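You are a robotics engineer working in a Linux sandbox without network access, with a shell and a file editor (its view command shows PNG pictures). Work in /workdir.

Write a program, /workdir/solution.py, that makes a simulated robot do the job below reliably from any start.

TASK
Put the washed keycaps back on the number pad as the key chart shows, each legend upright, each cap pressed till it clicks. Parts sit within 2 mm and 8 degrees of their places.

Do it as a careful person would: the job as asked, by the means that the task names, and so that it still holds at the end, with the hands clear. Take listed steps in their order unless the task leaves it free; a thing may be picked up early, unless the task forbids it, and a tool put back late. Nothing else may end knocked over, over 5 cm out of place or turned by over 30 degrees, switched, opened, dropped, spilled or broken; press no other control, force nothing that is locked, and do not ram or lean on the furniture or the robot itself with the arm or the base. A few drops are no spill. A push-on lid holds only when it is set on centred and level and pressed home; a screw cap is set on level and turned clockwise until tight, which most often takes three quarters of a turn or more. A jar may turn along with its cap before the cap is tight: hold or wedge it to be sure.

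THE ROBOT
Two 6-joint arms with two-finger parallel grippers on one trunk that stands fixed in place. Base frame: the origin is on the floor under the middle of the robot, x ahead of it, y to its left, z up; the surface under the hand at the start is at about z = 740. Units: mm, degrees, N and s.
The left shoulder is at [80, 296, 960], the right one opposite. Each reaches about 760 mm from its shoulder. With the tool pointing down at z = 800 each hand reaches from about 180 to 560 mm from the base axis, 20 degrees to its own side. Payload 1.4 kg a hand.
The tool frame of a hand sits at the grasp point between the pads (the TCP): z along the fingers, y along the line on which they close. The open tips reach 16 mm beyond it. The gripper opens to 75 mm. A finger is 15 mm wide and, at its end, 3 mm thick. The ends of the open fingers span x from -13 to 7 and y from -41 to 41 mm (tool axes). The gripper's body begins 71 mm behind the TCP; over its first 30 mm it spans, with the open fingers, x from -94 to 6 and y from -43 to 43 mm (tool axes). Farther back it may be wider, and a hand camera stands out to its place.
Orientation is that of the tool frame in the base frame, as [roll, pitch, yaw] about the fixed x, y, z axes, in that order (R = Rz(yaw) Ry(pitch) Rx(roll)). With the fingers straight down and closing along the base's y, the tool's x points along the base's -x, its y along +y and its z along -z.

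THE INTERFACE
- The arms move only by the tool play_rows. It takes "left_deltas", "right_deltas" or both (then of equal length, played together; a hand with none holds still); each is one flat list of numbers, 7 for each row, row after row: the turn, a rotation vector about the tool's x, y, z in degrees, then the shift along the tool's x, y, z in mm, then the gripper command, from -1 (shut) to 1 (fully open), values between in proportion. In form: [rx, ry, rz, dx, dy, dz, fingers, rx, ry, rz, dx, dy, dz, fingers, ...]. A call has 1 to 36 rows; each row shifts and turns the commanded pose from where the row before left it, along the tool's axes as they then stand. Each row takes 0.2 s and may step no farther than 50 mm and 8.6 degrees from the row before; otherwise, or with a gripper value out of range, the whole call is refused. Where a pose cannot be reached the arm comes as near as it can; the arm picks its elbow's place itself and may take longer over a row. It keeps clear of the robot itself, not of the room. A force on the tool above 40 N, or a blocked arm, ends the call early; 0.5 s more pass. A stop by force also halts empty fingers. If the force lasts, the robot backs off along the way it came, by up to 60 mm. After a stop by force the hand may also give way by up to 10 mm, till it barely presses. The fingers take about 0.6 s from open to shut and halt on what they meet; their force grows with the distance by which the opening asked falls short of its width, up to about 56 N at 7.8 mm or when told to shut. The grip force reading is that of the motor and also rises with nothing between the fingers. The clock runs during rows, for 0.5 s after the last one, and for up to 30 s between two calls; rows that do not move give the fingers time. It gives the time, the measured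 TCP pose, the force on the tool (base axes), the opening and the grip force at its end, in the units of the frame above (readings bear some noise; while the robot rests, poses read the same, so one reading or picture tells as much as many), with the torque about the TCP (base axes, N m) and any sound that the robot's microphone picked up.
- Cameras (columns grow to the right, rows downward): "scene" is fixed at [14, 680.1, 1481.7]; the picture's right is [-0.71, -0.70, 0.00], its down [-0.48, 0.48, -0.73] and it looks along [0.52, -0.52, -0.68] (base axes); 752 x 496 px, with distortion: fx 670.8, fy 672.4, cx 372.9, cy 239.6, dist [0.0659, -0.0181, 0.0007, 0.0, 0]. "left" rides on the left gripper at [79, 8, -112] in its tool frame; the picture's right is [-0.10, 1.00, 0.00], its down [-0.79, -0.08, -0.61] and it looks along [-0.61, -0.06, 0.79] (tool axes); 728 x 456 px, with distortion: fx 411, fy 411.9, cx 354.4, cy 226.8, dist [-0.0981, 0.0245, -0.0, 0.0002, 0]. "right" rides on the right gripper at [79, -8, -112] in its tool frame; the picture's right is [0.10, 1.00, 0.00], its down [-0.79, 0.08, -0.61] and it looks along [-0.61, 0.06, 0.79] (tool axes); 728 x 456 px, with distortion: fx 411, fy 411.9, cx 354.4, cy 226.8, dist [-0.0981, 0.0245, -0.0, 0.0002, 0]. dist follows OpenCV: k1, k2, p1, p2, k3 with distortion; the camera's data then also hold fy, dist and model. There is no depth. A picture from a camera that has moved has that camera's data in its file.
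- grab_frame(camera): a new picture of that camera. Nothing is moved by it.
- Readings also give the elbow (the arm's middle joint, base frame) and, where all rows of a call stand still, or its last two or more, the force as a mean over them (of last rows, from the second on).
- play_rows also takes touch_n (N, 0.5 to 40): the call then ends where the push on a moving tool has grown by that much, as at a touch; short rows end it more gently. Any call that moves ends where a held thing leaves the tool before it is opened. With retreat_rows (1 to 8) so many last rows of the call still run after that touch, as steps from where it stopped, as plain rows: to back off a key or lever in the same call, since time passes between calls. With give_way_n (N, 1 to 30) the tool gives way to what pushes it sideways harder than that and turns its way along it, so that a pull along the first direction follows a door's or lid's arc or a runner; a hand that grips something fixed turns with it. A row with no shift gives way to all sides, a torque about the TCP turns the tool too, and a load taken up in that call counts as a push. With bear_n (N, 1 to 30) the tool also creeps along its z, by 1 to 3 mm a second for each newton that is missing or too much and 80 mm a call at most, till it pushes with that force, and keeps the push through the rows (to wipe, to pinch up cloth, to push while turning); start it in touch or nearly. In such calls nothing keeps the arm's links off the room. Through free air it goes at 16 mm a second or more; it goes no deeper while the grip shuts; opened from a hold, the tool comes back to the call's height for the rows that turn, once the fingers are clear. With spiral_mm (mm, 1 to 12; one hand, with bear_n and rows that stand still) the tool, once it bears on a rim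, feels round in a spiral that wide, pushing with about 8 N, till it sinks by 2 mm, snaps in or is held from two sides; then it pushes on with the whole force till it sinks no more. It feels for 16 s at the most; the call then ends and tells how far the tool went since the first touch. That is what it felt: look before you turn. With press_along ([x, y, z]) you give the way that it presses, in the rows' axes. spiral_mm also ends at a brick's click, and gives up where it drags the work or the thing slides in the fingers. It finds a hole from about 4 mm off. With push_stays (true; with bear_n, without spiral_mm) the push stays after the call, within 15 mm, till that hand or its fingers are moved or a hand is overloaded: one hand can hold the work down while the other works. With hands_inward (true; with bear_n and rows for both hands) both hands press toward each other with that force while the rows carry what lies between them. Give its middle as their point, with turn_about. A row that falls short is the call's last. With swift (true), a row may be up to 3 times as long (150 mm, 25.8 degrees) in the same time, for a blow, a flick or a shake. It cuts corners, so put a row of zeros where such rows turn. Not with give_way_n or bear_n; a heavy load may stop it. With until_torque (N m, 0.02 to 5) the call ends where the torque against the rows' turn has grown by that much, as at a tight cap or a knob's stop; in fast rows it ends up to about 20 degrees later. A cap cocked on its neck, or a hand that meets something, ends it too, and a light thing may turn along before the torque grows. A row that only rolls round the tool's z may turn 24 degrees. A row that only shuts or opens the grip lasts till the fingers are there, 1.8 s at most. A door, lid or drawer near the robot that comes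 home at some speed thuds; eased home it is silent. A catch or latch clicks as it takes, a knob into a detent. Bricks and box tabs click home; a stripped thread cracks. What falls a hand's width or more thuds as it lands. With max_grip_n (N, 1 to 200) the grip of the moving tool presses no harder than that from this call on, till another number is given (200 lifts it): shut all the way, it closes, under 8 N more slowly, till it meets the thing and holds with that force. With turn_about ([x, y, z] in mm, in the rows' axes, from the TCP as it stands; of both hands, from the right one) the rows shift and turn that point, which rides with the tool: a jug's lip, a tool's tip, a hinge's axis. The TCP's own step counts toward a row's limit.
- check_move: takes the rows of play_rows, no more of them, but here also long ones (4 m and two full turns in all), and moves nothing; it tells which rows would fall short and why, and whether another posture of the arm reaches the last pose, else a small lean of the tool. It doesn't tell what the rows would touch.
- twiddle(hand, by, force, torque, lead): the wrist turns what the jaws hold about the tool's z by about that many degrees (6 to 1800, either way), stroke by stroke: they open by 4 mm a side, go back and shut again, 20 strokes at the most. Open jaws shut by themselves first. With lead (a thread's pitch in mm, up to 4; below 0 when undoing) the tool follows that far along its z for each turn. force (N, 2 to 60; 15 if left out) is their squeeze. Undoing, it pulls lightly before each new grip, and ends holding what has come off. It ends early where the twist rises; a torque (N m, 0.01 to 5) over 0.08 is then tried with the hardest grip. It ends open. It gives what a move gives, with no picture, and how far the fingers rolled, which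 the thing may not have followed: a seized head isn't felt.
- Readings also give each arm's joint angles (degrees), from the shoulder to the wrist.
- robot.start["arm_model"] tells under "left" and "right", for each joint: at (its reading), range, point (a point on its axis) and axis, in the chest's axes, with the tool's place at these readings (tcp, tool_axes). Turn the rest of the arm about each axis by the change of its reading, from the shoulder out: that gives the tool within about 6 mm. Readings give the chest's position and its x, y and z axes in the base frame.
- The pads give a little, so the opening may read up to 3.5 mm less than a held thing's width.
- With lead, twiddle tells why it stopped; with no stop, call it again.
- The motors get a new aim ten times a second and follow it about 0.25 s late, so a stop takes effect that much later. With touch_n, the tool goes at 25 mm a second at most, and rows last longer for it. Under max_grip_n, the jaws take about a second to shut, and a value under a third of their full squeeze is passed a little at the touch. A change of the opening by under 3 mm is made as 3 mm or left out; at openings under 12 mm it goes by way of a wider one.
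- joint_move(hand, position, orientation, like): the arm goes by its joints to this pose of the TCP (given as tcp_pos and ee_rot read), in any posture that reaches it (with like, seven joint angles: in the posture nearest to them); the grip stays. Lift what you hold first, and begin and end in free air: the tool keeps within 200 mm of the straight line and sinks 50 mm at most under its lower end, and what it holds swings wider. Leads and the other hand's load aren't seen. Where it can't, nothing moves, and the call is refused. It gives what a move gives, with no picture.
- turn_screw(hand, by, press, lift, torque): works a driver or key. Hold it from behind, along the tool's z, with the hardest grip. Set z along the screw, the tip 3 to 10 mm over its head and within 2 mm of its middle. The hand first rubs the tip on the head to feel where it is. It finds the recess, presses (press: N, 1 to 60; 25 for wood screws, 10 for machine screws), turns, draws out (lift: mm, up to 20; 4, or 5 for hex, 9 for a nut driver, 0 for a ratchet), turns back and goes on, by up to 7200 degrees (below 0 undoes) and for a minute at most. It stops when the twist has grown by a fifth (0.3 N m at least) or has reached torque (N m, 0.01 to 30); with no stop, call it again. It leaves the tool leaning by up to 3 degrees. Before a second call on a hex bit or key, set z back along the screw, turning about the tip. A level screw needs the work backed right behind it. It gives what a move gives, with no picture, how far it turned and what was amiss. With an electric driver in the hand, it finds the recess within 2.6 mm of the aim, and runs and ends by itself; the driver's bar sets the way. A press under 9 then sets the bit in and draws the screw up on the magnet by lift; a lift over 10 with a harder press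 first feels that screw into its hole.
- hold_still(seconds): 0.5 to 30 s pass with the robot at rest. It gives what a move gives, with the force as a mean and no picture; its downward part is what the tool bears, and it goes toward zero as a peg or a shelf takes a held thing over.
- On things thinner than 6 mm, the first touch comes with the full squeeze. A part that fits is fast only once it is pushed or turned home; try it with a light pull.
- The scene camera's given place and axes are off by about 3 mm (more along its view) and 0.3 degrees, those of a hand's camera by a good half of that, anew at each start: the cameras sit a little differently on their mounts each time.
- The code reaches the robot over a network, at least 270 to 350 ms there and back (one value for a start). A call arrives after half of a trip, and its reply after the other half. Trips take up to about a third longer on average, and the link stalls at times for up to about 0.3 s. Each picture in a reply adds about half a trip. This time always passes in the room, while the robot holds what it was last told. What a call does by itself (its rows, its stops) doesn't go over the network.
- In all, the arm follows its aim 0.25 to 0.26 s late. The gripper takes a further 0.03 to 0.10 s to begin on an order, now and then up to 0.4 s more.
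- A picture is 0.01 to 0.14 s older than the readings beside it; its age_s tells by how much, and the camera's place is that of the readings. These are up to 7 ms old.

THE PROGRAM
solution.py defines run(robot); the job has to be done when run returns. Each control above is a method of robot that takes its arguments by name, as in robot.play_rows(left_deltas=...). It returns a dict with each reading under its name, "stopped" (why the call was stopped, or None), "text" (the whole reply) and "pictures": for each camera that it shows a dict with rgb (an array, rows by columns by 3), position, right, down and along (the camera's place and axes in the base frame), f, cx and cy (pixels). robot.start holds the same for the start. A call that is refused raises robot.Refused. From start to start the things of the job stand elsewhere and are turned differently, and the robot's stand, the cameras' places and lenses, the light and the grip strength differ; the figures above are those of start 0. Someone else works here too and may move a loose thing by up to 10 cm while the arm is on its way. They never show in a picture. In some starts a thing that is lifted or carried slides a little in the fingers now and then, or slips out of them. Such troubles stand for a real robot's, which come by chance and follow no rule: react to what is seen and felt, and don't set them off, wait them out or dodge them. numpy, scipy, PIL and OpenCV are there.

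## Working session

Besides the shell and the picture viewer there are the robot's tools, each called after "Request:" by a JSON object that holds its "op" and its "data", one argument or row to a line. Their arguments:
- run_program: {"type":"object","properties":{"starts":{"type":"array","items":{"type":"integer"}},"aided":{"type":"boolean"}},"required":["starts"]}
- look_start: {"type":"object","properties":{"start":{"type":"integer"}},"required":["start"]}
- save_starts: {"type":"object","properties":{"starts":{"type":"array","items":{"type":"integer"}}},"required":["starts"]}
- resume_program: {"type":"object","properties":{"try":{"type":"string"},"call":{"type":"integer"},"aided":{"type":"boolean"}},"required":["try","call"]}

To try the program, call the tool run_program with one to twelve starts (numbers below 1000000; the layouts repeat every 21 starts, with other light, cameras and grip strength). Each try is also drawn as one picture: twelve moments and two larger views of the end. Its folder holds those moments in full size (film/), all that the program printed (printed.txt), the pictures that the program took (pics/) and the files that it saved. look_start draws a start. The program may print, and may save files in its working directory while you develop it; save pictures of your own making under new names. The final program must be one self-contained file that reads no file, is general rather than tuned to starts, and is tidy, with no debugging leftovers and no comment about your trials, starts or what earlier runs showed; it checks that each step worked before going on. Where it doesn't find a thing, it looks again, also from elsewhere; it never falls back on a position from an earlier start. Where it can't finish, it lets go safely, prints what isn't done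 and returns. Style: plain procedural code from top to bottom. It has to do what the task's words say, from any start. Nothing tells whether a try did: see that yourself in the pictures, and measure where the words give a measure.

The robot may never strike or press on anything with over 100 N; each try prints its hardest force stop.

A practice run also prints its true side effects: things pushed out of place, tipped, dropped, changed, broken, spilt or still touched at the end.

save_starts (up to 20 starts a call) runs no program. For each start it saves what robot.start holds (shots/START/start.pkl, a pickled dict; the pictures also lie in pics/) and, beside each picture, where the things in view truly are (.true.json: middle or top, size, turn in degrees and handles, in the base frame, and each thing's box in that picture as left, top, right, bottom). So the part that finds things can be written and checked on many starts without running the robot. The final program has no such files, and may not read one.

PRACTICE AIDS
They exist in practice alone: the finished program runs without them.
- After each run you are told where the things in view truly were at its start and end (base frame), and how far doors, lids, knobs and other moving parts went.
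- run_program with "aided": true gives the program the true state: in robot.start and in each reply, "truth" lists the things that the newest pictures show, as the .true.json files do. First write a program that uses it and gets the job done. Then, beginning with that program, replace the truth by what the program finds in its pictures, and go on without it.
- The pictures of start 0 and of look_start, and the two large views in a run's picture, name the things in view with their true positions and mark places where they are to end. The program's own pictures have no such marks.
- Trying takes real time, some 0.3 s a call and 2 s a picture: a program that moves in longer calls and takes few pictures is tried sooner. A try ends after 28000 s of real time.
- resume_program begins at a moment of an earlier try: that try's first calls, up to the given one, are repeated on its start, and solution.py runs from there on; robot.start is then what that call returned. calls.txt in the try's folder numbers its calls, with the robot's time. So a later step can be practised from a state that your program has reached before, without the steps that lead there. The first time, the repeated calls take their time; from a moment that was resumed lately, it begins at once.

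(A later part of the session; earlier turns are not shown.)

Request:
{"op": "run_program", "data": {
  "starts": [22,23,24,28,29,34,39,40,27,25,36,26],
  "aided": true
}}

```text
start 22: the program ran to its end; ended at 1183 s after 533 calls; force stops 0; side effects: none; picture: runs/050_start22/film.png
truly, at the start (base frame, mm): num lock keycap middle [363.0, 133.0, 746.0], turned -89.0 degrees; slash keycap middle [438.0, 302.0, 746.0], turned -154.0 degrees; star keycap middle [357.0, 375.0, 746.0], turned 168.0 degrees; minus keycap middle [539.0, 288.0, 746.0], turned 176.0 degrees; digit seven keycap middle [336.0, 74.0, 746.0], turned 74.0 degrees; digit eight keycap middle [558.0, 226.0, 746.0], turned -171.0 degrees; digit nine keycap middle [594.0, -207.0, 746.0], turned -140.0 degrees; plus keycap middle [454.0, -62.0, 746.0], turned -145.0 degrees; digit four keycap middle [600.0, 226.0, 746.0], turned 144.0 degrees; digit five keycap middle [639.0, -176.0, 746.0], turned 5.0 degrees; digit six keycap middle [501.0, 267.0, 746.0], turned -131.0 degrees; digit one keycap middle [505.0, 223.0, 746.0], turned 155.0 degrees; digit two keycap middle [549.0, -28.0, 746.0], turned -17.0 degrees; digit three keycap middle [441.0, 10.0, 746.0], turned -59.0 degrees; enter keycap middle [514.0, 376.0, 746.0], turned -97.0 degrees; digit zero keycap middle [523.0, -145.0, 746.0], turned 168.0 degrees
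truly, at the end (base frame, mm): num lock keycap middle [560.0, 126.0, 770.0], turned -88.0 degrees; slash keycap middle [560.0, 107.0, 770.0], turned -89.0 degrees; star keycap middle [560.0, 88.0, 770.0], turned -89.0 degrees; minus keycap middle [560.0, 69.0, 770.0], turned -87.0 degrees; digit seven keycap middle [541.0, 126.0, 770.0], turned -91.0 degrees; digit eight keycap middle [541.0, 107.0, 770.0], turned -91.0 degrees; digit nine keycap middle [541.0, 88.0, 770.0], turned -91.0 degrees; plus keycap middle [532.0, 69.0, 770.0], turned -90.0 degrees; digit four keycap middle [522.0, 126.0, 770.0], turned -91.0 degrees; digit five keycap middle [522.0, 107.0, 770.0], turned -92.0 degrees; digit six keycap middle [522.0, 88.0, 770.0], turned -89.0 degrees; digit one keycap middle [503.0, 126.0, 770.0], turned -89.0 degrees; digit two keycap middle [503.0, 107.0, 770.0], turned -91.0 degrees; digit three keycap middle [503.0, 88.0, 770.0], turned -88.0 degrees; enter keycap middle [494.0, 69.0, 770.0], turned -90.0 degrees; digit zero keycap middle [484.0, 116.0, 770.0], turned 89.0 degrees
END 17 [] {'5': 3} set() set()

start 23: the program ran to its end; ended at 1333 s after 600 calls; force stops 0; side effects: none; picture: runs/050_start23/film.png
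truly, at the start (base frame, mm): num lock keycap middle [536.0, 195.0, 746.0], turned 56.0 degrees; slash keycap middle [620.0, 380.0, 746.0], turned 98.0 degrees; minus keycap middle [541.0, -220.0, 746.0], turned -169.0 degrees; digit seven keycap middle [550.0, -75.0, 746.0], turned 68.0 degrees; digit eight keycap middle [511.0, 266.0, 746.0], turned 28.0 degrees; digit nine keycap middle [414.0, 71.0, 746.0], turned -154.0 degrees; plus keycap middle [658.0, -239.0, 746.0], turned 25.0 degrees; digit four keycap middle [379.0, 207.0, 746.0], turned 120.0 degrees; digit five keycap middle [462.0, -39.0, 746.0], turned 165.0 degrees; digit six keycap middle [596.0, -28.0, 746.0], turned -22.0 degrees; digit one keycap middle [361.0, 334.0, 746.0], turned -112.0 degrees; digit two keycap middle [550.0, 269.0, 746.0], turned 82.0 degrees; digit three keycap middle [500.0, -75.0, 746.0], turned -83.0 degrees; enter keycap middle [449.0, 152.0, 746.0], turned 53.0 degrees; digit zero keycap middle [481.0, -262.0, 746.0], turned -144.0 degrees; decimal point keycap middle [520.0, -114.0, 746.0], turned -97.0 degrees
truly, at the end (base frame, mm): num lock keycap middle [562.0, 77.0, 770.0], turned -90.0 degrees; slash keycap middle [562.0, 58.0, 770.0], turned 89.0 degrees; star keycap middle [561.0, 39.0, 770.0], turned -90.0 degrees; minus keycap middle [561.0, 20.0, 770.0], turned -89.0 degrees; digit seven keycap middle [543.0, 77.0, 770.0], turned -92.0 degrees; digit eight keycap middle [543.0, 58.0, 770.0], turned -92.0 degrees; digit nine keycap middle [542.0, 39.0, 770.0], turned -88.0 degrees; plus keycap middle [533.0, 20.0, 770.0], turned -90.0 degrees; digit four keycap middle [524.0, 78.0, 770.0], turned -92.0 degrees; digit five keycap middle [524.0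, 59.0, 770.0], turned -89.0 degrees; digit six keycap middle [523.0, 40.0, 770.0], turned -87.0 degrees; digit one keycap middle [505.0, 78.0, 770.0], turned -91.0 degrees; digit two keycap middle [504.0, 59.0, 770.0], turned -94.0 degrees; digit three keycap middle [504.0, 40.0, 770.0], turned -89.0 degrees; enter keycap middle [494.0, 21.0, 770.0], turned -90.0 degrees; digit zero keycap middle [486.0, 69.0, 770.0], turned -91.0 degrees
truly, parts that move: enter switch stem slides from 0 (shut) to 3 (open) mm: -0 at the start, -0 to -0 on the way, -0 at the end; plus switch stem slides from 0 (shut) to 3 (open) mm: -0 at the start, -0 to 3.2 on the way, -0 at the end; minus switch stem slides from 0 (shut) to 3 (open) mm: -0 at the start, -0 to 3.2 on the way, -0 at the end; digit six switch stem slides from 0 (shut) to 3 (open) mm: -0 at the start, -0 to 1.9 on the way, -0 at the end; decimal point switch stem slides from 0 (shut) to 3 (open) mm: -0 at the start, -0 to -0 on the way, -0 at the end; digit three switch stem slides from 0 (shut) to 3 (open) mm: -0 at the start, -0 to -0 on the way, -0 at the end; digit zero switch stem slides from 0 (shut) to 3 (open) mm: -0 at the start, -0 to -0 on the way, -0 at the end; digit one switch stem slides from 0 (shut) to 3 (open) mm: -0 at the start, -0 to -0 on the way, -0 at the end
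END 17 [] {} set() set()

start 24: the program ran to its end; ended at 1288 s after 570 calls; force stops 0; side effects: none; picture: runs/050_start24/film.png
truly, at the start (base frame, mm): num lock keycap middle [429.0, 182.0, 746.0], turned -167.0 degrees; slash keycap middle [435.0, 132.0, 746.0], turned -103.0 degrees; star keycap middle [298.0, 193.0, 746.0], turned 87.0 degrees; minus keycap middle [413.0, -56.0, 746.0], turned 49.0 degrees; digit seven keycap middle [579.0, -160.0, 746.0], turned -26.0 degrees; digit eight keycap middle [390.0, 293.0, 746.0], turned -167.0 degrees; digit nine keycap middle [388.0, 112.0, 746.0], turned -131.0 degrees; plus keycap middle [612.0, -52.0, 746.0], turned -164.0 degrees; digit four keycap middle [581.0, 267.0, 746.0], turned 112.0 degrees; digit five keycap middle [323.0, -33.0, 746.0], turned -84.0 degrees; digit six keycap middle [713.0, 331.0, 746.0], turned -90.0 degrees; digit one keycap middle [544.0, 308.0, 746.0], turned -90.0 degrees; digit two keycap middle [565.0, -72.0, 746.0], turned -18.0 degrees; digit three keycap middle [561.0, 195.0, 746.0], turned 53.0 degrees; enter keycap middle [477.0, 269.0, 746.0], turned -22.0 degrees; digit zero keycap middle [355.0, -139.0, 746.0], turned 115.0 degrees
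truly, at the end (base frame, mm): num lock keycap middle [561.0, 75.0, 770.0], turned -89.0 degrees; slash keycap middle [561.0, 56.0, 770.0], turned -93.0 degrees; star keycap middle [561.0, 36.0, 770.0], turned -92.0 degrees; minus keycap middle [561.0, 17.0, 770.0], turned -93.0 degrees; digit seven keycap middle [542.0, 75.0, 770.0], turned -91.0 degrees; digit eight keycap middle [542.0, 56.0, 770.0], turned -89.0 degrees; digit nine keycap middle [542.0, 37.0, 770.0], turned -92.0 degrees; plus keycap middle [532.0, 18.0, 770.0], turned -90.0 degrees; digit four keycap middle [523.0, 75.0, 770.0], turned -91.0 degrees; digit five keycap middle [523.0, 56.0, 770.0], turned -89.0 degrees; digit six keycap middle [523.0, 37.0, 770.0], turned -93.0 degrees; digit one keycap middle [504.0, 75.0, 770.0], turned -89.0 degrees; digit two keycap middle [504.0, 56.0, 770.0], turned -88.0 degrees; digit three keycap middle [504.0, 37.0, 770.0], turned -92.0 degrees; enter keycap middle [494.0, 18.0, 770.0], turned -91.0 degrees; digit zero keycap middle [485.0, 65.0, 770.0], turned 90.0 degrees
END 17 [] {} set() set()

start 28: the program ran to its end; ended at 1280 s after 586 calls; force stops 0; side effects: none; picture: runs/050_start28/film.png
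truly, at the start (base frame, mm): num lock keycap middle [560.0, 278.0, 746.0], turned 55.0 degrees; slash keycap middle [334.0, 292.0, 746.0], turned 87.0 degrees; star keycap middle [513.0, 258.0, 746.0], turned -87.0 degrees; minus keycap middle [426.0, 108.0, 746.0], turned 17.0 degrees; digit seven keycap middle [744.0, -96.0, 746.0], turned -117.0 degrees; digit eight keycap middle [307.0, 217.0, 746.0], turned 42.0 degrees; digit nine keycap middle [340.0, -41.0, 746.0], turned -179.0 degrees; plus keycap middle [405.0, 158.0, 746.0], turned -102.0 degrees; digit four keycap middle [468.0, 394.0, 746.0], turned -148.0 degrees; digit five keycap middle [594.0, 2.0, 746.0], turned 116.0 degrees; digit six keycap middle [518.0, -19.0, 746.0], turned -138.0 degrees; digit one keycap middle [627.0, 416.0, 746.0], turned 178.0 degrees; digit two keycap middle [509.0, 369.0, 746.0], turned 118.0 degrees; digit three keycap middle [360.0, 77.0, 746.0], turned -176.0 degrees; enter keycap middle [487.0, 48.0, 746.0], turned -85.0 degrees; digit zero keycap middle [400.0, 215.0, 746.0], turned 17.0 degrees
truly, at the end (base frame, mm): num lock keycap middle [562.0, 176.0, 770.0], turned -90.0 degrees; slash keycap middle [562.0, 157.0, 770.0], turned 89.0 degrees; star keycap middle [562.0, 138.0, 770.0], turned -91.0 degrees; minus keycap middle [562.0, 119.0, 770.0], turned -92.0 degrees; digit seven keycap middle [543.0, 176.0, 770.0], turned -89.0 degrees; digit eight keycap middle [543.0, 157.0, 770.0], turned -90.0 degrees; digit nine keycap middle [543.0, 138.0, 770.0], turned -91.0 degrees; plus keycap middle [534.0, 119.0, 770.0], turned -91.0 degrees; digit four keycap middle [524.0, 176.0, 770.0], turned -90.0 degrees; digit five keycap middle [524.0,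 157.0, 770.0], turned -90.0 degrees; digit six keycap middle [524.0, 138.0, 770.0], turned -91.0 degrees; digit one keycap middle [505.0, 176.0, 770.0], turned -88.0 degrees; digit two keycap middle [505.0, 157.0, 770.0], turned -91.0 degrees; digit three keycap middle [505.0, 138.0, 770.0], turned -91.0 degrees; enter keycap middle [496.0, 119.0, 770.0], turned -91.0 degrees; digit zero keycap middle [486.0, 167.0, 770.0], turned 89.0 degrees
END 17 [] {'7': 6} set() set()

start 29: the program ran to its end; ended at 1295 s after 575 calls; force stops 0; side effects: none; picture: runs/050_start29/film.png
truly, at the start (base frame, mm): num lock keycap middle [582.0, -72.0, 746.0], turned -148.0 degrees; slash keycap middle [428.0, 114.0, 746.0], turned 33.0 degrees; star keycap middle [457.0, 258.0, 746.0], turned -153.0 degrees; minus keycap middle [529.0, -158.0, 746.0], turned 118.0 degrees; digit seven keycap middle [436.0, 63.0, 746.0], turned 81.0 degrees; digit eight keycap middle [625.0, 409.0, 746.0], turned -60.0 degrees; digit nine keycap middle [336.0, 161.0, 746.0], turned 138.0 degrees; plus keycap middle [427.0, -183.0, 746.0], turned -168.0 degrees; digit four keycap middle [365.0, 313.0, 746.0], turned 148.0 degrees; digit five keycap middle [500.0, -43.0, 746.0], turned 135.0 degrees; digit six keycap middle [523.0, 304.0, 746.0], turned 13.0 degrees; digit one keycap middle [421.0, 431.0, 746.0], turned 28.0 degrees; digit two keycap middle [324.0, 77.0, 746.0], turned -38.0 degrees; digit three keycap middle [634.0, 246.0, 746.0], turned 29.0 degrees; enter keycap middle [526.0, 358.0, 746.0], turned 116.0 degrees; digit zero keycap middle [622.0, -6.0, 746.0], turned 81.0 degrees
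truly, at the end (base frame, mm): num lock keycap middle [561.0, 177.0, 770.0], turned -90.0 degrees; slash keycap middle [561.0, 158.0, 770.0], turned 90.0 degrees; star keycap middle [561.0, 139.0, 770.0], turned -89.0 degrees; minus keycap middle [561.0, 120.0, 770.0], turned -88.0 degrees; digit seven keycap middle [542.0, 177.0, 770.0], turned -90.0 degrees; digit eight keycap middle [542.0, 158.0, 770.0], turned -90.0 degrees; digit nine keycap middle [542.0, 139.0, 770.0], turned -90.0 degrees; plus keycap middle [533.0, 120.0, 770.0], turned -90.0 degrees; digit four keycap middle [523.0, 177.0, 770.0], turned -86.0 degrees; digit five keycap middle [523.0, 158.0, 770.0], turned -90.0 degrees; digit six keycap middle [523.0, 139.0, 770.0], turned -88.0 degrees; digit one keycap middle [504.0, 176.0, 770.0], turned -89.0 degrees; digit two keycap middle [504.0, 157.0, 770.0], turned -91.0 degrees; digit three keycap middle [504.0, 138.0, 770.0], turned -89.0 degrees; enter keycap middle [495.0, 119.0, 770.0], turned -90.0 degrees; digit zero keycap middle [485.0, 167.0, 770.0], turned -90.0 degrees
END 17 [] {} set() set()

start 34: the program ran to its end; ended at 1558 s after 673 calls; force stops 0; side effects: none; picture: runs/050_start34/film.png
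truly, at the start (base frame, mm): num lock keycap middle [341.0, 299.0, 746.0], turned 86.0 degrees; slash keycap middle [402.0, 259.0, 746.0], turned -158.0 degrees; star keycap middle [557.0, -35.0, 746.0], turned -59.0 degrees; minus keycap middle [419.0, 77.0, 746.0], turned 69.0 degrees; digit seven keycap middle [483.0, -72.0, 746.0], turned 7.0 degrees; digit eight keycap middle [473.0, 232.0, 746.0], turned 81.0 degrees; digit nine keycap middle [612.0, -140.0, 746.0], turned 128.0 degrees; plus keycap middle [325.0, 79.0, 746.0], turned 121.0 degrees; digit four keycap middle [385.0, 190.0, 746.0], turned -120.0 degrees; digit five keycap middle [427.0, -29.0, 746.0], turned -4.0 degrees; digit six keycap middle [593.0, 221.0, 746.0], turned -159.0 degrees; digit one keycap middle [505.0, 334.0, 746.0], turned 68.0 degrees; digit two keycap middle [438.0, 32.0, 746.0], turned 82.0 degrees; digit three keycap middle [378.0, 144.0, 746.0], turned -135.0 degrees; enter keycap middle [488.0, 160.0, 746.0], turned -76.0 degrees; digit zero keycap middle [528.0, -144.0, 746.0], turned 36.0 degrees
truly, at the end (base frame, mm): num lock keycap middle [562.0, 77.0, 770.0], turned -88.0 degrees; slash keycap middle [562.0, 58.0, 770.0], turned -90.0 degrees; star keycap middle [562.0, 39.0, 770.0], turned -92.0 degrees; minus keycap middle [562.0, 20.0, 770.0], turned -91.0 degrees; digit seven keycap middle [543.0, 77.0, 770.0], turned -92.0 degrees; digit eight keycap middle [543.0, 58.0, 770.0], turned -91.0 degrees; digit nine keycap middle [543.0, 39.0, 770.0], turned -93.0 degrees; plus keycap middle [533.0, 20.0, 770.0], turned -91.0 degrees; digit four keycap middle [524.0, 77.0, 770.0], turned -90.0 degrees; digit five keycap middle [524.0, 58.0, 770.0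], turned -90.0 degrees; digit six keycap middle [524.0, 39.0, 770.0], turned -88.0 degrees; digit one keycap middle [505.0, 77.0, 770.0], turned -92.0 degrees; digit two keycap middle [505.0, 58.0, 770.0], turned -92.0 degrees; digit three keycap middle [505.0, 39.0, 770.0], turned -91.0 degrees; enter keycap middle [495.0, 20.0, 770.0], turned -91.0 degrees; digit zero keycap middle [486.0, 68.0, 770.0], turned 90.0 degrees
END 17 [] {'8': 3} set() set()

start 39: the program ran to its end; ended at 1185 s after 539 calls; force stops 0; side effects: none; picture: runs/050_start39/film.png
truly, at the start (base frame, mm): num lock keycap middle [440.0, 252.0, 746.0], turned -136.0 degrees; slash keycap middle [707.0, 246.0, 746.0], turned -123.0 degrees; star keycap middle [453.0, 212.0, 746.0], turned 51.0 degrees; minus keycap middle [593.0, -137.0, 746.0], turned 5.0 degrees; digit seven keycap middle [523.0, -129.0, 746.0], turned -116.0 degrees; digit eight keycap middle [494.0, 192.0, 746.0], turned -83.0 degrees; digit nine keycap middle [509.0, -46.0, 746.0], turned -42.0 degrees; plus keycap middle [418.0, -160.0, 746.0], turned 124.0 degrees; digit four keycap middle [398.0, 78.0, 746.0], turned 25.0 degrees; digit five keycap middle [623.0, -173.0, 746.0], turned -85.0 degrees; digit six keycap middle [458.0, -27.0, 746.0], turned -60.0 degrees; digit one keycap middle [520.0, 358.0, 746.0], turned 108.0 degrees; digit two keycap middle [318.0, -9.0, 746.0], turned -148.0 degrees; digit three keycap middle [371.0, 37.0, 746.0], turned -159.0 degrees; enter keycap middle [595.0, 198.0, 746.0], turned -70.0 degrees; digit zero keycap middle [548.0, -68.0, 746.0], turned -97.0 degrees
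truly, at the end (base frame, mm): num lock keycap middle [562.0, 78.0, 770.0], turned -92.0 degrees; slash keycap middle [562.0, 59.0, 770.0], turned -89.0 degrees; star keycap middle [562.0, 40.0, 770.0], turned -90.0 degrees; minus keycap middle [562.0, 21.0, 770.0], turned -89.0 degrees; digit seven keycap middle [543.0, 78.0, 770.0], turned -90.0 degrees; digit eight keycap middle [543.0, 59.0, 770.0], turned -91.0 degrees; digit nine keycap middle [543.0, 40.0, 770.0], turned -90.0 degrees; plus keycap middle [534.0, 21.0, 770.0], turned -90.0 degrees; digit four keycap middle [524.0, 78.0, 770.0], turned -90.0 degrees; digit five keycap middle [524.0, 59.0, 770.0], turned -88.0 degrees; digit six keycap middle [524.0, 39.0, 770.0], turned -89.0 degrees; digit one keycap middle [505.0, 77.0, 770.0], turned -89.0 degrees; digit two keycap middle [505.0, 58.0, 770.0], turned -89.0 degrees; digit three keycap middle [505.0, 39.0, 770.0], turned -90.0 degrees; enter keycap middle [496.0, 20.0, 770.0], turned -90.0 degrees; decimal point keycap middle [486.0, 39.0, 770.0], turned -93.0 degrees
END 17 [] {} set() set()

start 40: the program ran to its end; ended at 1278 s after 581 calls; force stops 0; side effects: none; picture: runs/050_start40/film.png
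truly, at the start (base frame, mm): num lock keycap middle [505.0, 260.0, 746.0], turned 28.0 degrees; slash keycap middle [450.0, 213.0, 746.0], turned 149.0 degrees; star keycap middle [614.0, 141.0, 746.0], turned 132.0 degrees; minus keycap middle [578.0, -29.0, 746.0], turned -143.0 degrees; digit seven keycap middle [498.0, -187.0, 746.0], turned 162.0 degrees; digit eight keycap middle [446.0, 270.0, 746.0], turned 24.0 degrees; digit nine keycap middle [587.0, -244.0, 746.0], turned -170.0 degrees; plus keycap middle [324.0, 61.0, 746.0], turned 13.0 degrees; digit four keycap middle [620.0, 218.0, 746.0], turned -67.0 degrees; digit five keycap middle [337.0, -60.0, 746.0], turned -52.0 degrees; digit six keycap middle [634.0, 54.0, 746.0], turned 106.0 degrees; digit one keycap middle [533.0, 314.0, 746.0], turned -167.0 degrees; digit two keycap middle [414.0, -1.0, 746.0], turned -143.0 degrees; digit three keycap middle [393.0, 117.0, 746.0], turned 175.0 degrees; enter keycap middle [479.0, -137.0, 746.0], turned 42.0 degrees; digit zero keycap middle [488.0, -52.0, 746.0], turned -52.0 degrees
truly, at the end (base frame, mm): num lock keycap middle [564.0, 76.0, 770.0], turned -91.0 degrees; slash keycap middle [563.0, 57.0, 770.0], turned 87.0 degrees; star keycap middle [563.0, 38.0, 770.0], turned -91.0 degrees; minus keycap middle [563.0, 19.0, 770.0], turned -91.0 degrees; digit seven keycap middle [545.0, 76.0, 770.0], turned -91.0 degrees; digit eight keycap middle [544.0, 57.0, 770.0], turned -91.0 degrees; digit nine keycap middle [544.0, 38.0, 770.0], turned -91.0 degrees; plus keycap middle [534.0, 19.0, 770.0], turned -92.0 degrees; digit four keycap middle [525.0, 77.0, 770.0], turned -90.0 degrees; digit five keycap middle [525.0, 58.0,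 770.0], turned -90.0 degrees; digit six keycap middle [525.0, 39.0, 770.0], turned -90.0 degrees; digit one keycap middle [506.0, 77.0, 770.0], turned -91.0 degrees; digit two keycap middle [506.0, 58.0, 770.0], turned -92.0 degrees; digit three keycap middle [506.0, 39.0, 770.0], turned -92.0 degrees; enter keycap middle [496.0, 20.0, 770.0], turned -90.0 degrees; digit zero keycap middle [487.0, 68.0, 770.0], turned -90.0 degrees
truly, parts that move: plus switch stem slides from 0 (shut) to 3 (open) mm: -0 at the start, -0 to 3.2 on the way, -0 at the end; enter switch stem slides from 0 (shut) to 3 (open) mm: -0 at the start, -0 to 3.2 on the way, -0 at the end; minus switch stem slides from 0 (shut) to 3 (open) mm: -0 at the start, -0 to 3.2 on the way, -0 at the end; digit six switch stem slides from 0 (shut) to 3 (open) mm: -0 at the start, -0 to -0 on the way, -0 at the end; decimal point switch stem slides from 0 (shut) to 3 (open) mm: -0 at the start, -0 to -0 on the way, -0 at the end; digit three switch stem slides from 0 (shut) to 3 (open) mm: -0 at the start, -0 to -0 on the way, -0 at the end; digit zero switch stem slides from 0 (shut) to 3 (open) mm: -0 at the start, -0 to -0 on the way, -0 at the end; digit one switch stem slides from 0 (shut) to 3 (open) mm: -0 at the start, -0 to -0 on the way, -0 at the end
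END 17 [] {'-': 3, '9': 3} set() set()

start 27: the program ran to its end; ended at 1362 s after 614 calls; force stops 0; side effects: none; picture: runs/050_start27/film.png
truly, at the start (base frame, mm): num lock keycap middle [541.0, 316.0, 746.0], turned 179.0 degrees; slash keycap middle [593.0, 336.0, 746.0], turned -170.0 degrees; star keycap middle [351.0, 299.0, 746.0], turned -167.0 degrees; minus keycap middle [404.0, 18.0, 746.0], turned 98.0 degrees; digit seven keycap middle [590.0, -125.0, 746.0], turned 124.0 degrees; digit eight keycap middle [474.0, 73.0, 746.0], turned -91.0 degrees; digit nine keycap middle [369.0, 244.0, 746.0], turned 56.0 degrees; plus keycap middle [491.0, -147.0, 746.0], turned 133.0 degrees; digit four keycap middle [401.0, 100.0, 746.0], turned 151.0 degrees; digit five keycap middle [502.0, -45.0, 746.0], turned -121.0 degrees; digit six keycap middle [625.0, 62.0, 746.0], turned -61.0 degrees; digit one keycap middle [611.0, -14.0, 746.0], turned -50.0 degrees; digit two keycap middle [420.0, 316.0, 746.0], turned 18.0 degrees; digit three keycap middle [421.0, 204.0, 746.0], turned 99.0 degrees; enter keycap middle [500.0, 492.0, 746.0], turned 50.0 degrees; digit zero keycap middle [552.0, 27.0, 746.0], turned -13.0 degrees
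truly, at the end (base frame, mm): num lock keycap middle [561.0, 175.0, 770.0], turned -88.0 degrees; slash keycap middle [561.0, 156.0, 770.0], turned 88.0 degrees; star keycap middle [561.0, 137.0, 770.0], turned -91.0 degrees; minus keycap middle [561.0, 118.0, 770.0], turned -89.0 degrees; digit seven keycap middle [542.0, 175.0, 770.0], turned -93.0 degrees; digit eight keycap middle [542.0, 156.0, 770.0], turned -89.0 degrees; digit nine keycap middle [542.0, 137.0, 770.0], turned -91.0 degrees; plus keycap middle [532.0, 118.0, 770.0], turned -90.0 degrees; digit four keycap middle [523.0, 175.0, 770.0], turned -90.0 degrees; digit five keycap middle [523.0, 156.0, 770.0], turned -88.0 degrees; digit six keycap middle [523.0, 137.0, 770.0], turned -88.0 degrees; digit one keycap middle [504.0, 175.0, 770.0], turned -89.0 degrees; digit two keycap middle [504.0, 156.0, 770.0], turned -94.0 degrees; digit three keycap middle [504.0, 137.0, 770.0], turned -91.0 degrees; enter keycap middle [494.0, 117.0, 770.0], turned -90.0 degrees; digit zero keycap middle [485.0, 165.0, 770.0], turned -91.0 degrees
END 17 [] {} set() set()

start 25: the program ran to its end; ended at 1421 s after 628 calls; force stops 0; side effects: none; picture: runs/050_start25/film.png
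truly, at the start (base frame, mm): num lock keycap middle [687.0, 328.0, 746.0], turned 31.0 degrees; slash keycap middle [331.0, 266.0, 746.0], turned 158.0 degrees; star keycap middle [535.0, 205.0, 746.0], turned 114.0 degrees; minus keycap middle [372.0, -184.0, 746.0], turned -46.0 degrees; digit seven keycap middle [465.0, 153.0, 746.0], turned 126.0 degrees; digit eight keycap middle [421.0, 127.0, 746.0], turned 97.0 degrees; digit nine keycap middle [474.0, -54.0, 746.0], turned 41.0 degrees; plus keycap middle [318.0, -90.0, 746.0], turned 114.0 degrees; digit four keycap middle [310.0, 80.0, 746.0], turned 149.0 degrees; digit five keycap middle [475.0, -123.0, 746.0], turned 11.0 degrees; digit six keycap middle [515.0, 156.0, 746.0], turned 76.0 degrees; digit one keycap middle [346.0, 381.0, 746.0], turned -160.0 degrees; digit two keycap middle [478.0, -198.0, 746.0], turned 163.0 degrees; digit three keycap middle [523.0, -83.0, 746.0], turned -64.0 degrees; enter keycap middle [668.0, 255.0, 746.0], turned -56.0 degrees; digit zero keycap middle [575.0, -126.0, 746.0], turned 132.0 degrees
truly, at the end (base frame, mm): num lock keycap middle [562.0, 76.0, 770.0], turned -91.0 degrees; slash keycap middle [562.0, 57.0, 770.0], turned 92.0 degrees; star keycap middle [562.0, 38.0, 770.0], turned -93.0 degrees; minus keycap middle [562.0, 19.0, 770.0], turned -91.0 degrees; digit seven keycap middle [543.0, 76.0, 770.0], turned -92.0 degrees; digit eight keycap middle [543.0, 57.0, 770.0], turned -94.0 degrees; digit nine keycap middle [543.0, 38.0, 770.0], turned -92.0 degrees; plus keycap middle [533.0, 19.0, 770.0], turned -89.0 degrees; digit four keycap middle [524.0, 76.0, 770.0], turned -90.0 degrees; digit five keycap middle [524.0, 57.0, 770.0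], turned -89.0 degrees; digit six keycap middle [524.0, 38.0, 770.0], turned -90.0 degrees; digit one keycap middle [505.0, 77.0, 770.0], turned -92.0 degrees; digit two keycap middle [505.0, 58.0, 770.0], turned -93.0 degrees; digit three keycap middle [505.0, 39.0, 770.0], turned -90.0 degrees; enter keycap middle [495.0, 20.0, 770.0], turned -91.0 degrees; digit zero keycap middle [486.0, 67.0, 770.0], turned 90.0 degrees
END 17 [] {} set() set()

start 36: the program ran to its end; ended at 1745 s after 762 calls; force stops 0; side effects: none; picture: runs/050_start36/film.png
truly, at the start (base frame, mm): num lock keycap middle [300.0, 334.0, 746.0], turned -111.0 degrees; slash keycap middle [783.0, 333.0, 746.0], turned 94.0 degrees; star keycap middle [550.0, 269.0, 746.0], turned 32.0 degrees; minus keycap middle [467.0, -102.0, 746.0], turned 19.0 degrees; digit seven keycap middle [464.0, 270.0, 746.0], turned 61.0 degrees; digit eight keycap middle [678.0, 372.0, 746.0], turned -9.0 degrees; digit nine keycap middle [463.0, -44.0, 746.0], turned -16.0 degrees; plus keycap middle [300.0, 27.0, 746.0], turned 12.0 degrees; digit four keycap middle [378.0, 255.0, 746.0], turned -68.0 degrees; digit five keycap middle [367.0, 91.0, 746.0], turned 26.0 degrees; digit six keycap middle [359.0, 305.0, 746.0], turned 163.0 degrees; digit one keycap middle [423.0, -35.0, 746.0], turned 58.0 degrees; digit two keycap middle [337.0, 154.0, 746.0], turned -27.0 degrees; digit three keycap middle [520.0, -42.0, 746.0], turned 122.0 degrees; enter keycap middle [512.0, 462.0, 746.0], turned 159.0 degrees; digit zero keycap middle [586.0, -36.0, 746.0], turned -71.0 degrees
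truly, at the end (base frame, mm): num lock keycap middle [562.0, 127.0, 770.0], turned -90.0 degrees; slash keycap middle [561.0, 108.0, 770.0], turned 91.0 degrees; star keycap middle [561.0, 89.0, 770.0], turned -90.0 degrees; minus keycap middle [561.0, 70.0, 770.0], turned -91.0 degrees; digit seven keycap middle [542.0, 127.0, 770.0], turned -91.0 degrees; digit eight keycap middle [542.0, 108.0, 770.0], turned -90.0 degrees; digit nine keycap middle [542.0, 89.0, 770.0], turned -88.0 degrees; plus keycap middle [533.0, 70.0, 770.0], turned -90.0 degrees; digit four keycap middle [523.0, 127.0, 770.0], turned -88.0 degrees; digit five keycap middle [523.0, 108.0, 770.0], turned -90.0 degrees; digit six keycap middle [523.0, 89.0, 770.0], turned -92.0 degrees; digit one keycap middle [504.0, 127.0, 770.0], turned -91.0 degrees; digit two keycap middle [504.0, 108.0, 770.0], turned -91.0 degrees; digit three keycap middle [504.0, 89.0, 770.0], turned -89.0 degrees; enter keycap middle [495.0, 70.0, 770.0], turned -90.0 degrees; digit zero keycap middle [485.0, 118.0, 770.0], turned -90.0 degrees
END 17 [] {'/': 7} set() set()

start 26: the program ran to its end; ended at 1685 s after 750 calls; force stops 0; side effects: none; picture: runs/050_start26/film.png
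truly, at the start (base frame, mm): num lock keycap middle [584.0, 174.0, 746.0], turned 19.0 degrees; slash keycap middle [514.0, 139.0, 746.0], turned 59.0 degrees; star keycap middle [312.0, 193.0, 746.0], turned 50.0 degrees; minus keycap middle [422.0, 153.0, 746.0], turned 9.0 degrees; digit seven keycap middle [492.0, -179.0, 746.0], turned -24.0 degrees; digit eight keycap middle [456.0, -49.0, 746.0], turned -100.0 degrees; digit nine keycap middle [291.0, 90.0, 746.0], turned -49.0 degrees; plus keycap middle [519.0, -232.0, 746.0], turned -72.0 degrees; digit four keycap middle [409.0, 30.0, 746.0], turned 26.0 degrees; digit five keycap middle [600.0, -146.0, 746.0], turned -112.0 degrees; digit six keycap middle [604.0, 329.0, 746.0], turned -138.0 degrees; digit one keycap middle [343.0, 18.0, 746.0], turned 139.0 degrees; digit two keycap middle [548.0, 236.0, 746.0], turned 85.0 degrees; digit three keycap middle [417.0, -73.0, 746.0], turned 93.0 degrees; enter keycap middle [574.0, 412.0, 746.0], turned -123.0 degrees; digit zero keycap middle [608.0, -61.0, 746.0], turned 61.0 degrees
truly, at the end (base frame, mm): num lock keycap middle [562.0, 74.0, 770.0], turned -90.0 degrees; slash keycap middle [562.0, 55.0, 770.0], turned 89.0 degrees; star keycap middle [562.0, 36.0, 770.0], turned -93.0 degrees; minus keycap middle [562.0, 17.0, 770.0], turned -90.0 degrees; digit seven keycap middle [543.0, 74.0, 770.0], turned -87.0 degrees; digit eight keycap middle [543.0, 55.0, 770.0], turned -89.0 degrees; digit nine keycap middle [543.0, 36.0, 770.0], turned -90.0 degrees; plus keycap middle [533.0, 17.0, 770.0], turned -90.0 degrees; digit four keycap middle [524.0, 74.0, 770.0], turned -91.0 degrees; digit five keycap middle [524.0, 55.0, 770.0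], turned -89.0 degrees; digit six keycap middle [524.0, 36.0, 770.0], turned -89.0 degrees; digit one keycap middle [504.0, 74.0, 770.0], turned -89.0 degrees; digit two keycap middle [505.0, 55.0, 770.0], turned -87.0 degrees; digit three keycap middle [505.0, 36.0, 770.0], turned -89.0 degrees; enter keycap middle [495.0, 17.0, 770.0], turned -90.0 degrees; digit zero keycap middle [485.0, 64.0, 770.0], turned -89.0 degrees
END 17 [] {'Num': 4} set() set()
```

```bash
cd /workdir; cat src/e_legend.py | cut -c1-170; python dev/s3.py runs/050_* | cut -c1-700; ls dev
```

```text
# ---------------------------------------------------------------- reading legends

# Each legend as pen strokes, in tenths of a millimetre to the right of and above the cap's middle.
STROKES = {
    "Num": "-49,-15 -49,18 -26,-15 -26,18 | -13,9 -12,-12 -5,-14 4,-13 4,9 "
           "| 18,-15 19,8 33,7 33,-15 | 33,7 47,8 49,-15",
    "/": "-7,-36 7,36",
    "*": "-2,15 -2,28 | -17,18 -2,15 12,18 | -11,2 -2,15 7,2",
    "-": "-28,15 30,15",
    "+": "-29,6 29,6 | 0,-23 0,35",
    ".": "0,-28 0,-30",
    "Enter": "-34,14 -51,14 -51,-13 -34,-13 | -51,1 -36,1 | -22,-14 -22,5 -6,5 -6,-14 | 7,12 7,-14 "
             "| 32,-12 20,-12 20,4 32,4 35,-3 20,-3 | 46,-13 46,6 51,7",
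    "0": "0,33 13,28 19,10 19,-10 13,-28 0,-33 -13,-28 -19,-10 -19,10 -13,28 0,33",
    "1": "-15,24 3,33 3,-31 | -16,-31 21,-31",
    "2": "-19,21 -9,31 5,31 17,22 13,6 -14,-19 -21,-32 19,-32",
    "3": "-18,23 -9,32 10,31 19,19 9,1 -2,1 | 9,1 20,-16 14,-30 -7,-33 -20,-22",
    "4": "13,-32 13,32 5,29 -25,-17 22,-17",
    "5": "17,33 -15,33 -17,2 3,7 17,3 22,-16 12,-30 -6,-32 -19,-23",
    "6": "16,25 2,33 -13,27 -20,6 -16,-25 -1,-33 16,-28 19,-8 11,3 -3,4 -20,-5 | -25,-50 25,-50",
    "7": "-19,32 22,32 0,-8 -6,-33",
    "8": "0,2 13,7 19,21 9,33 -9,33 -19,21 -13,7 0,2 15,-4 21,-19 11,-32 -11,-32 -21,-19 -15,-4 0,2",
    "9": "-19,-24 -6,-32 12,-27 20,-2 14,27 0,34 -17,29 -21,9 -11,-4 8,-3 19,8 | -25,-50 25,-50"}
KEYS = list(CHART)
SAME_BOTH_WAYS = ("0", "/")
UNLIKELY = 40.0


def drawn_legend(key):
    """A key's legend at four pixels to the millimetre."""
    ink = np.zeros((720, 720), np.uint8)
    for stroke in STROKES[key].split("|"):
        points = np.array([point.split(",") for point in stroke.split()], int) * (4, -4) + 360
        cv2.polylines(ink, [points], False, 255, 30 if key in ("Num", "Enter", "*") else 46)
    ink = cv2.resize(ink, (72, 72), interpolation=cv2.INTER_AREA).astype(np.float32)
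    return (ink + ink[::-1, ::-1]) / 2 if key in SAME_BOTH_WAYS else ink


LEGENDS = {key: drawn_legend(key) for key in KEYS}
SHIFTS = np.dstack(np.meshgrid(*[np.arange(-12, 13)] * 2, indexing="ij"))


def top_face(picture, T, kind):
    """The ink on the top of the cap at T without its shading, how the camera blurs it, and how much it can tell."""
    steps = (23.5 - np.arange(48)) / 4
    points = apply(T, np.dstack([*np.meshgrid(steps, steps, indexing="ij"), np.full((48, 48), LEGEND_Z)]))
    grey = sampled(picture, picture["rgb"].mean(2), points)
    ink, shading = -np.log(grey + 5) if colour_of(kind) == LIGHT else grey, norm(T[:3, 3]) / 30
    pixels = project(picture, points)
    spread = np.c_[pixels[25, 24] - pixels[24, 24], pixels[24, 25] - pixels[24, 24]]
    blur = np.exp(-0.5 * np.square(SHIFTS[4:-4, 4:-4] @ spread.T / 0.8).sum(2)).astype(np.float32)
    return SimpleNamespace(ink=ink - cv2.GaussianBlur(ink, (0, 0), shading), shading=shading, blur=blur,
                           worth=min(abs(np.linalg.det(spread)) * 150, 60))


def likeness(face, key, quarter):
    """How well a face matches a legend turned by so many quarters, at each of the shifts."""
    legend = cv2.filter2D(np.rot90(LEGENDS[key], quarter), -1, face.blur)
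    legend -= cv2.GaussianBlur(legend, (0, 0), face.shading)
    return np.maximum(cv2.matchTemplate(legend, face.ink, cv2.TM_CCOEFF_NORMED), 0)


def legend_shift(face, key, quarter=0, least=0.68):
    """How far from its place on the face the legend appears, ahead and aside; very far if it does not."""
    match = likeness(face, key, quarter)
    S.match = match.max(), SHIFTS.reshape(-1, 2)[match.argmax()] / 4  #DEV
    return SHIFTS.reshape(-1, 2)[match.argmax()] / 4 if match.max() > least else np.full(2, 99.0)


def read_legend(face, kind):
    """For each key and quarter turn: how unlikely it is that the face shows that legend. None if it shows none."""
    doubt = np.full((len(KEYS), 4), np.inf)
    for i, key in enumerate(KEYS):
        for quarter in range(4):
            if colour_of(key) == colour_of(kind) and (np.roll(extra_size(key), quarter) == extra_size(kind)).all():
                doubt[i, quarter] = (face.worth * np.log(1.02 - likeness(face, key, quarter) ** 2)
                                     + 0.35 * np.square(SHIFTS).sum(2)).min()
    i, quarter = divmod(doubt.argmin(), 4)
    return np.minimum(doubt - doubt.min(), UNLIKELY) if norm(legend_shift(face, KEYS[i], quarter)) < 1.5 else None


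== runs/050_start22 calls 533 search E15 
- #41:539,288,746/t0 hv(l,270,28) a G8.3/8.0 R a G9.4/9.0 R o o OK (*) [*] [/] [Num] [+] (9) [9] [8] (7) [7] [6] 
5 #291:639,-176,746/t0 hv(r,0,35) lose E1 (5) [5] (4) 
4 #346:449,209,746/t0 hv(l,180,28) a a G8.5/8.0 R a G8.6/8.9 R o o OK [Enter] [3] [2] [1] (.) [.] [0] 
== runs/050_start23 calls 600 search E9 
- #29:541,-220,746/t0 hv(r,270,36) a*3 G8.4/9.0 R o*3 OK 
* #63: hv(l,0,20) a G6.7/6.0 R DOWN R [*] [/] 
Num #120:536,195,746/t0 hv(l,0,20) a G7.0/8.0 R DOWN R [Num] (+) [+] [9] (8) [8] (7) 
7 #278:423,0,746/t0 hv(l,90,28) a G9.5/10.0 R R o R o OK [6] [5] 
4 #350:379,207,746/t0 hv(l,270,20) a G6.9/6.1 R DOWN R [4] (Enter) [Enter] [3] 
2 #456: hv(l,0,20) a STOP a a G5.4/4.0 R DOWN [2] [1] [.] [0] 
== runs/050_start24 calls 570 search E8 (-) [-] (*) 
* #83:331,181,746/t0 hv(l,90,28) ! a G8.8/9.7 R o o OK [/] 
Num #121:429,182,746/t0 hv(l,270,28) a G9.4/10.8 R a a G8.7/8.7 R o o OK (+) [+] [9] 
8 #213:390,293,746/t0 hv(l,270,28) a G8.4/8.0 R a G9.2/9.7 R o o OK (7) 
7 #257:480,-60,746/t0 hv(l,0,28) a*3 G8.7/8.0 R o o OK (6) [6] (5) [5] (4) [4] [Enter] (3) [3] [2] [1] [.] [0] 
== runs/050_start25 calls 628 search E19 [-] (*) [*] [/] 
Num #138:687,328,746/t0 hv(l,0,48) a a G6.9/5.0 R DOWN R [Num] [+] (9) [9] (8) [8] (7) [7] (6) [6] [5] [4] 
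Enter #423:668,255,746/t0 hv(l,0,48) a*3 G6.1/5.0 R DOWN R [Enter] [3] (2) [2] [1] [.] [0] 
== runs/050_start26 calls 750 search E7 (-) [-] 
* #64:312,193,746/t0 hv(l,0,20) a G5.1/3.0 R DOWN R [*] [/] (Num) 
Num #143:478,151,746/t0 hv(l,90,28) a G9.7/9.7 R STOP DROPPED lose stray0 lose 
None #158: hv(l,0,45,r180>-28) a G5.2/1.7 DOWN lose 
None #173: hv(l,0,41,r101>-30) a G6.0/1.0 DOWN lose (Num) [Num] [+] (9) [9] [8] (7) 
7 #346:481,-60,746/t0 hv(l,0,28) a*3 G9.1/8.7 R o o OK [6] [5] (4) [4] 
Enter #501:574,412,746/t0 hv(l,180,28) a a G8.8/7.5 R a G10.2/9.7 R o o OK (3) [3] (2) 
2 #597:482,149,746/t0 hv(l,90,28) a*4 G7.9/7.5 R a G9.2/9.0 R o*3 OK [1] [.] (0) [0] 
== runs/050_start27 calls 614 search E7 (-) [-] 
* #59:351,299,746/t0 hv(l,270,28) a ! a G8.5/8.0 R search o o OK (/) 
/ #98:483,242,746/t0 hv(l,90,28) a a G9.4/8.0 R a a G9.7/8.0 R o o OK [Num] (+) [+] (9) [9] [8] (7) [7] (6) [6] [5] [4] (Enter) [Enter] (3) [3] (2) [2] 
1 #504:611,-14,746/t0 hv(r,0,41) lose E1 [1] (.) [.] (0) [0] 
== runs/050_start28 calls 586 search E7 
- #24:426,108,746/t0 hv(l,0,20) a G5.9/4.5 R DOWN R [-] [*] 
/ #84:334,292,746/t0 hv(l,0,28) a G9.2/9.0 R o*3 NOT o o OK 
Num #119:560,278,746/t0 hv(l,0,20) a G5.8/4.5 R DOWN R 
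Num #134:483,239,746/t0 hv(l,90,28) a a G8.5/7.0 R a G10.4/9.0 R o o OK [+] [9] (8) 
8 #226:331,210,746/t0 hv(l,90,28) a G9.6/9.0 R o o OK cl(7) 
RAKE#244(7 744,-96,746/t0) 
RAKE#247(7 744,-96,746/t0) lose cl(7) 
RAKE#259(7 721,-113,746/t0) 
RAKE#261(7 721,-113,746/t0) lose (7) 
7 #288:484,-57,746/t0 hv(l,270,28) a G8.5/7.0 R a G9.6/9.0 R o o OK 
6 #319:518,-19,746/t0 hv(l,270,28) a*3 G9.5/8.8 R o o OK (5) [5] [4] [Enter] [3] (2) [2] (1) [1] (.) [.] [0] 
== runs/050_start29 calls 575 search E15 (-) [-] [*] [/] (Num) 
Num #133:481,36,746/t0 hv(l,270,28) a G8.3/8.9 R R o o OK 
+ #152:427,-183,746/t0 hv(l,180,36) a a G8.2/7.9 R a G8.3/7.9 R o o OK [9] 
8 #202:625,409,746/t0 hv(l,0,28) a G9.1/8.9 R R o o OK (7) 
7 #239:423,64,746/t0 hv(l,90,28) a G8.5/7.9 R a G8.5/8.9 R o o OK [6] (5) [5] (4) [4] (Enter) [Enter] (3) [3] 
2 #434:324,77,746/t0 hv(l,0,28) a G8.5/7.8 R a G9.4/8.9 R o*3 OK [1] (.) [.] 
0 #530:622,-6,746/t0 hv(r,180,45) a G5.9/5.8 R DOWN R [0] 
== runs/050_start34 calls 673 search E15 (-) [-] [*] [/] 
Num #129:341,299,746/t0 hv(l,90,20) a G5.8/4.8 R DOWN R 
Num #143:363,269,746/t0 hv(l,180,28) a G8.6/7.3 R a G9.8/9.5 R o o OK (+) [+] (9) [9] (8) 
8 #267:481,210,746/t0 hv(l,90,28) a G9.5/8.7 R R o o NOT DOWN [8] (7) [7] 
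6 #347:593,221,746/t0 hv(l,270,28) !*3 a !*3 a ! ! cl(None) ! 
6 #367:593,221,746/t0 hv(l,270,32) a a G8.4/7.2 R a G10.4/10.4 R ! a G8.6/7.2 R !*3 a G9.8/8.7 R o o NOT o o OK 
5 #422:427,-29,746/t0 hv(r,0,36) a G8.7/8.7 R R o o OK 
4 #445:385,190,746/t0 hv(l,270,28) a G8.3/8.0 R R o DOWN R [4] [Enter] [3] (2) [2] 
1 #564:505,334,746/t0 hv(l,0,20) a G6.9/6.5 R DOWN R [1] (.) [.] [0] 
== runs/050_start36 calls 762 search E7 (-) 
- #42:453,-91,746/t0 hv(l,90,28) a a G8.3/6.7 R a a G10.1/9.2 R o o OK (*) 
* #99:484,210,746/t0 hv(l,90,28) a a G9.8/8.5 R o*4 OK cl(/) ng(/) 
+ #126:300,27,746/t0 hv(r,0,36) lose lose a a G8.6/9.2 R o o OK E5 ng(/) 
9 #164:463,-44,746/t0 hv(r,0,36) a G9.2/9.7 R DOWN ng(/) 
9 #183:480,3,746/t0 hv(l,0,28) a G9.3/9.2 R o o OK ng(/) 
8 #210:678,372,746/t0 hv(l,270,45) a a G6.0/5.4 R DOWN R cl(/) 
RAKE#228(/ 783,333,746/t0) 
RAKE#229(/ 783,333,746/t0) lose E1 cl(/) 
RAKE#242(/ 751,344,746/t0) 
RAKE#244(/ 751,344,746/t0) lose 
/ #255:723,341,746/t0 hv(l,0,48) a G6.6/8.0 R DOWN R 
/ #270:430,149,746/t0 hv(l,0,28) a G9.4/8.5 R a G9.0/9.2 R a G8.3/9.2 R a G9.1/8.5 R o*3 OK 
Num #304:300,334,746/t0 hv(l,270,12) lose a G6.7/3.7 R DOWN R 
Num #319:421,209,746/t0 hv(l,270,28) a a G8.7/7.4 R a G9.8/9.2 R o o OK 
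8 #348:481,208,746/t0 hv(l,0,28) a*3 G9.0/9.2 R o o OK 
7 #376:464,270,746/t0 hv(l,0,20) lose a G5.6/3.7 R DOWN [7] (6) [6] (5) [5] [4] (Enter) [Enter] (3) [3] 
2 #600:337,154,746/t0 hv(l,0,28) ! a a G8.5/9.3 R search DOWN search search E1 search E1 search [2] (1) [1] 
. #688: hv(r,270,32) a a G9.3/9.7 R o*5 OK 
0 #719:586,-36,746/t0 hv(r,0,36) a a G9.1/8.9 R o*3 STOP OK 
== runs/050_start39 calls 539 search E7 (-) [-] (*) 
* #77:452,150,746/t0 hv(l,90,28) a G9.8/9.2 R R o*4 OK (/) [/] [Num] (+) [+] [9] [8] 
7 #259:523,-129,746/t0 hv(l,270,36) a a G8.3/7.5 R a a G9.1/9.3 R o o OK [6] [5] [4] [Enter] [3] 
2 #424:318,-9,746/t0 hv(l,270,28) a G8.1/7.5 R a G9.0/8.5 R o o OK 
1 #449:520,358,746/t0 hv(l,76,20) lose a G6.8/5.5 R DOWN [1] [.] [0] 
== runs/050_start40 calls 581 search E15 
- #41:578,-29,746/t0 hv(r,0,35) a G5.1/3.2 R DOWN R 
- #57:421,65,746/t0 hv(l,270,28) lose [-] 
* #81:614,141,746/t0 hv(l,270,28) a G6.0/4.9 R DOWN R lose [*] [/] (Num) [Num] [+] (9) 
9 #216:422,-60,746/t0 hv(l,270,28) a a G9.0/8.4 R R o o NOT DOWN [9] (8) [8] (7) [7] (6) [6] [5] [4] (Enter) 
Enter #435:421,-89,746/t0 hv(l,0,28) a G8.2/7.9 R a G9.9/9.7 R o o OK [3] [2] [1] 
. #529: hv(l,0,28) a G8.4/7.9 R a G10.2/9.8 R o o OK [0] 
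Ts.pkl
W.pkl
a1.py
a2.py
a3.py
a4.py
a5.py
a6.py
b1.py
b2.py
b3.py
b4.py
b5.py
b6.py
b7.py
b8.py
base0.py
blobsA.pkl
blobsA.pkl.out
blobsB.pkl
blobsB.pkl.out
blobsC.pkl
build.sh
c1.py
c2.py
c3.py
c4.py
c5.py
c6.py
det.pkl
e0.py
ed.py
ex.py
f1.py
f2.py
f3.py
faces.pkl
final.py
fing.pkl
g0.py
g1.py
g2.py
g3.py
g4.py
g5.py
g6.py
g7.py
g8.py
k1.py
k2.py
k3.py
k4.py
k5.py
kin0.py
l1.py
l2.py
l3.py
l4.py
leg.pkl
lib.py
m.pkl
m0.png
m1.png
m1.py
m14.png
m15.png
means.pkl
mk.py
mkb.py
mont.py
mt3.png
off.py
p1.py
p2.py
p3.py
p4.py
pad.pkl
plot.py
plotlib.py
q.pkl
q1.py
q2.py
q3.py
q4.py
q5.py
q6.py
q7.py
q8.py
r1.py
r2.py
r3.py
r4.py
r5.py
ref.pkl
s1.py
s2.png
s2.py
s3.py
s4.py
s5.py
s7.png
sh.py
solution_023.py
src_023
src_028
sum.py
t1.py
t2.py
t3.py
t4.py
t5.py
t6.py
t7.py
u1.py
u2.py
v.png
v2.png
w1.py
w2.py
w3.py
w4.py
w5.py
x.py
x1.py
x10.py
x2.py
x3.py
x4.py
x5.py
x6.py
x7.py
x8.py
x9.py
xl.py
```

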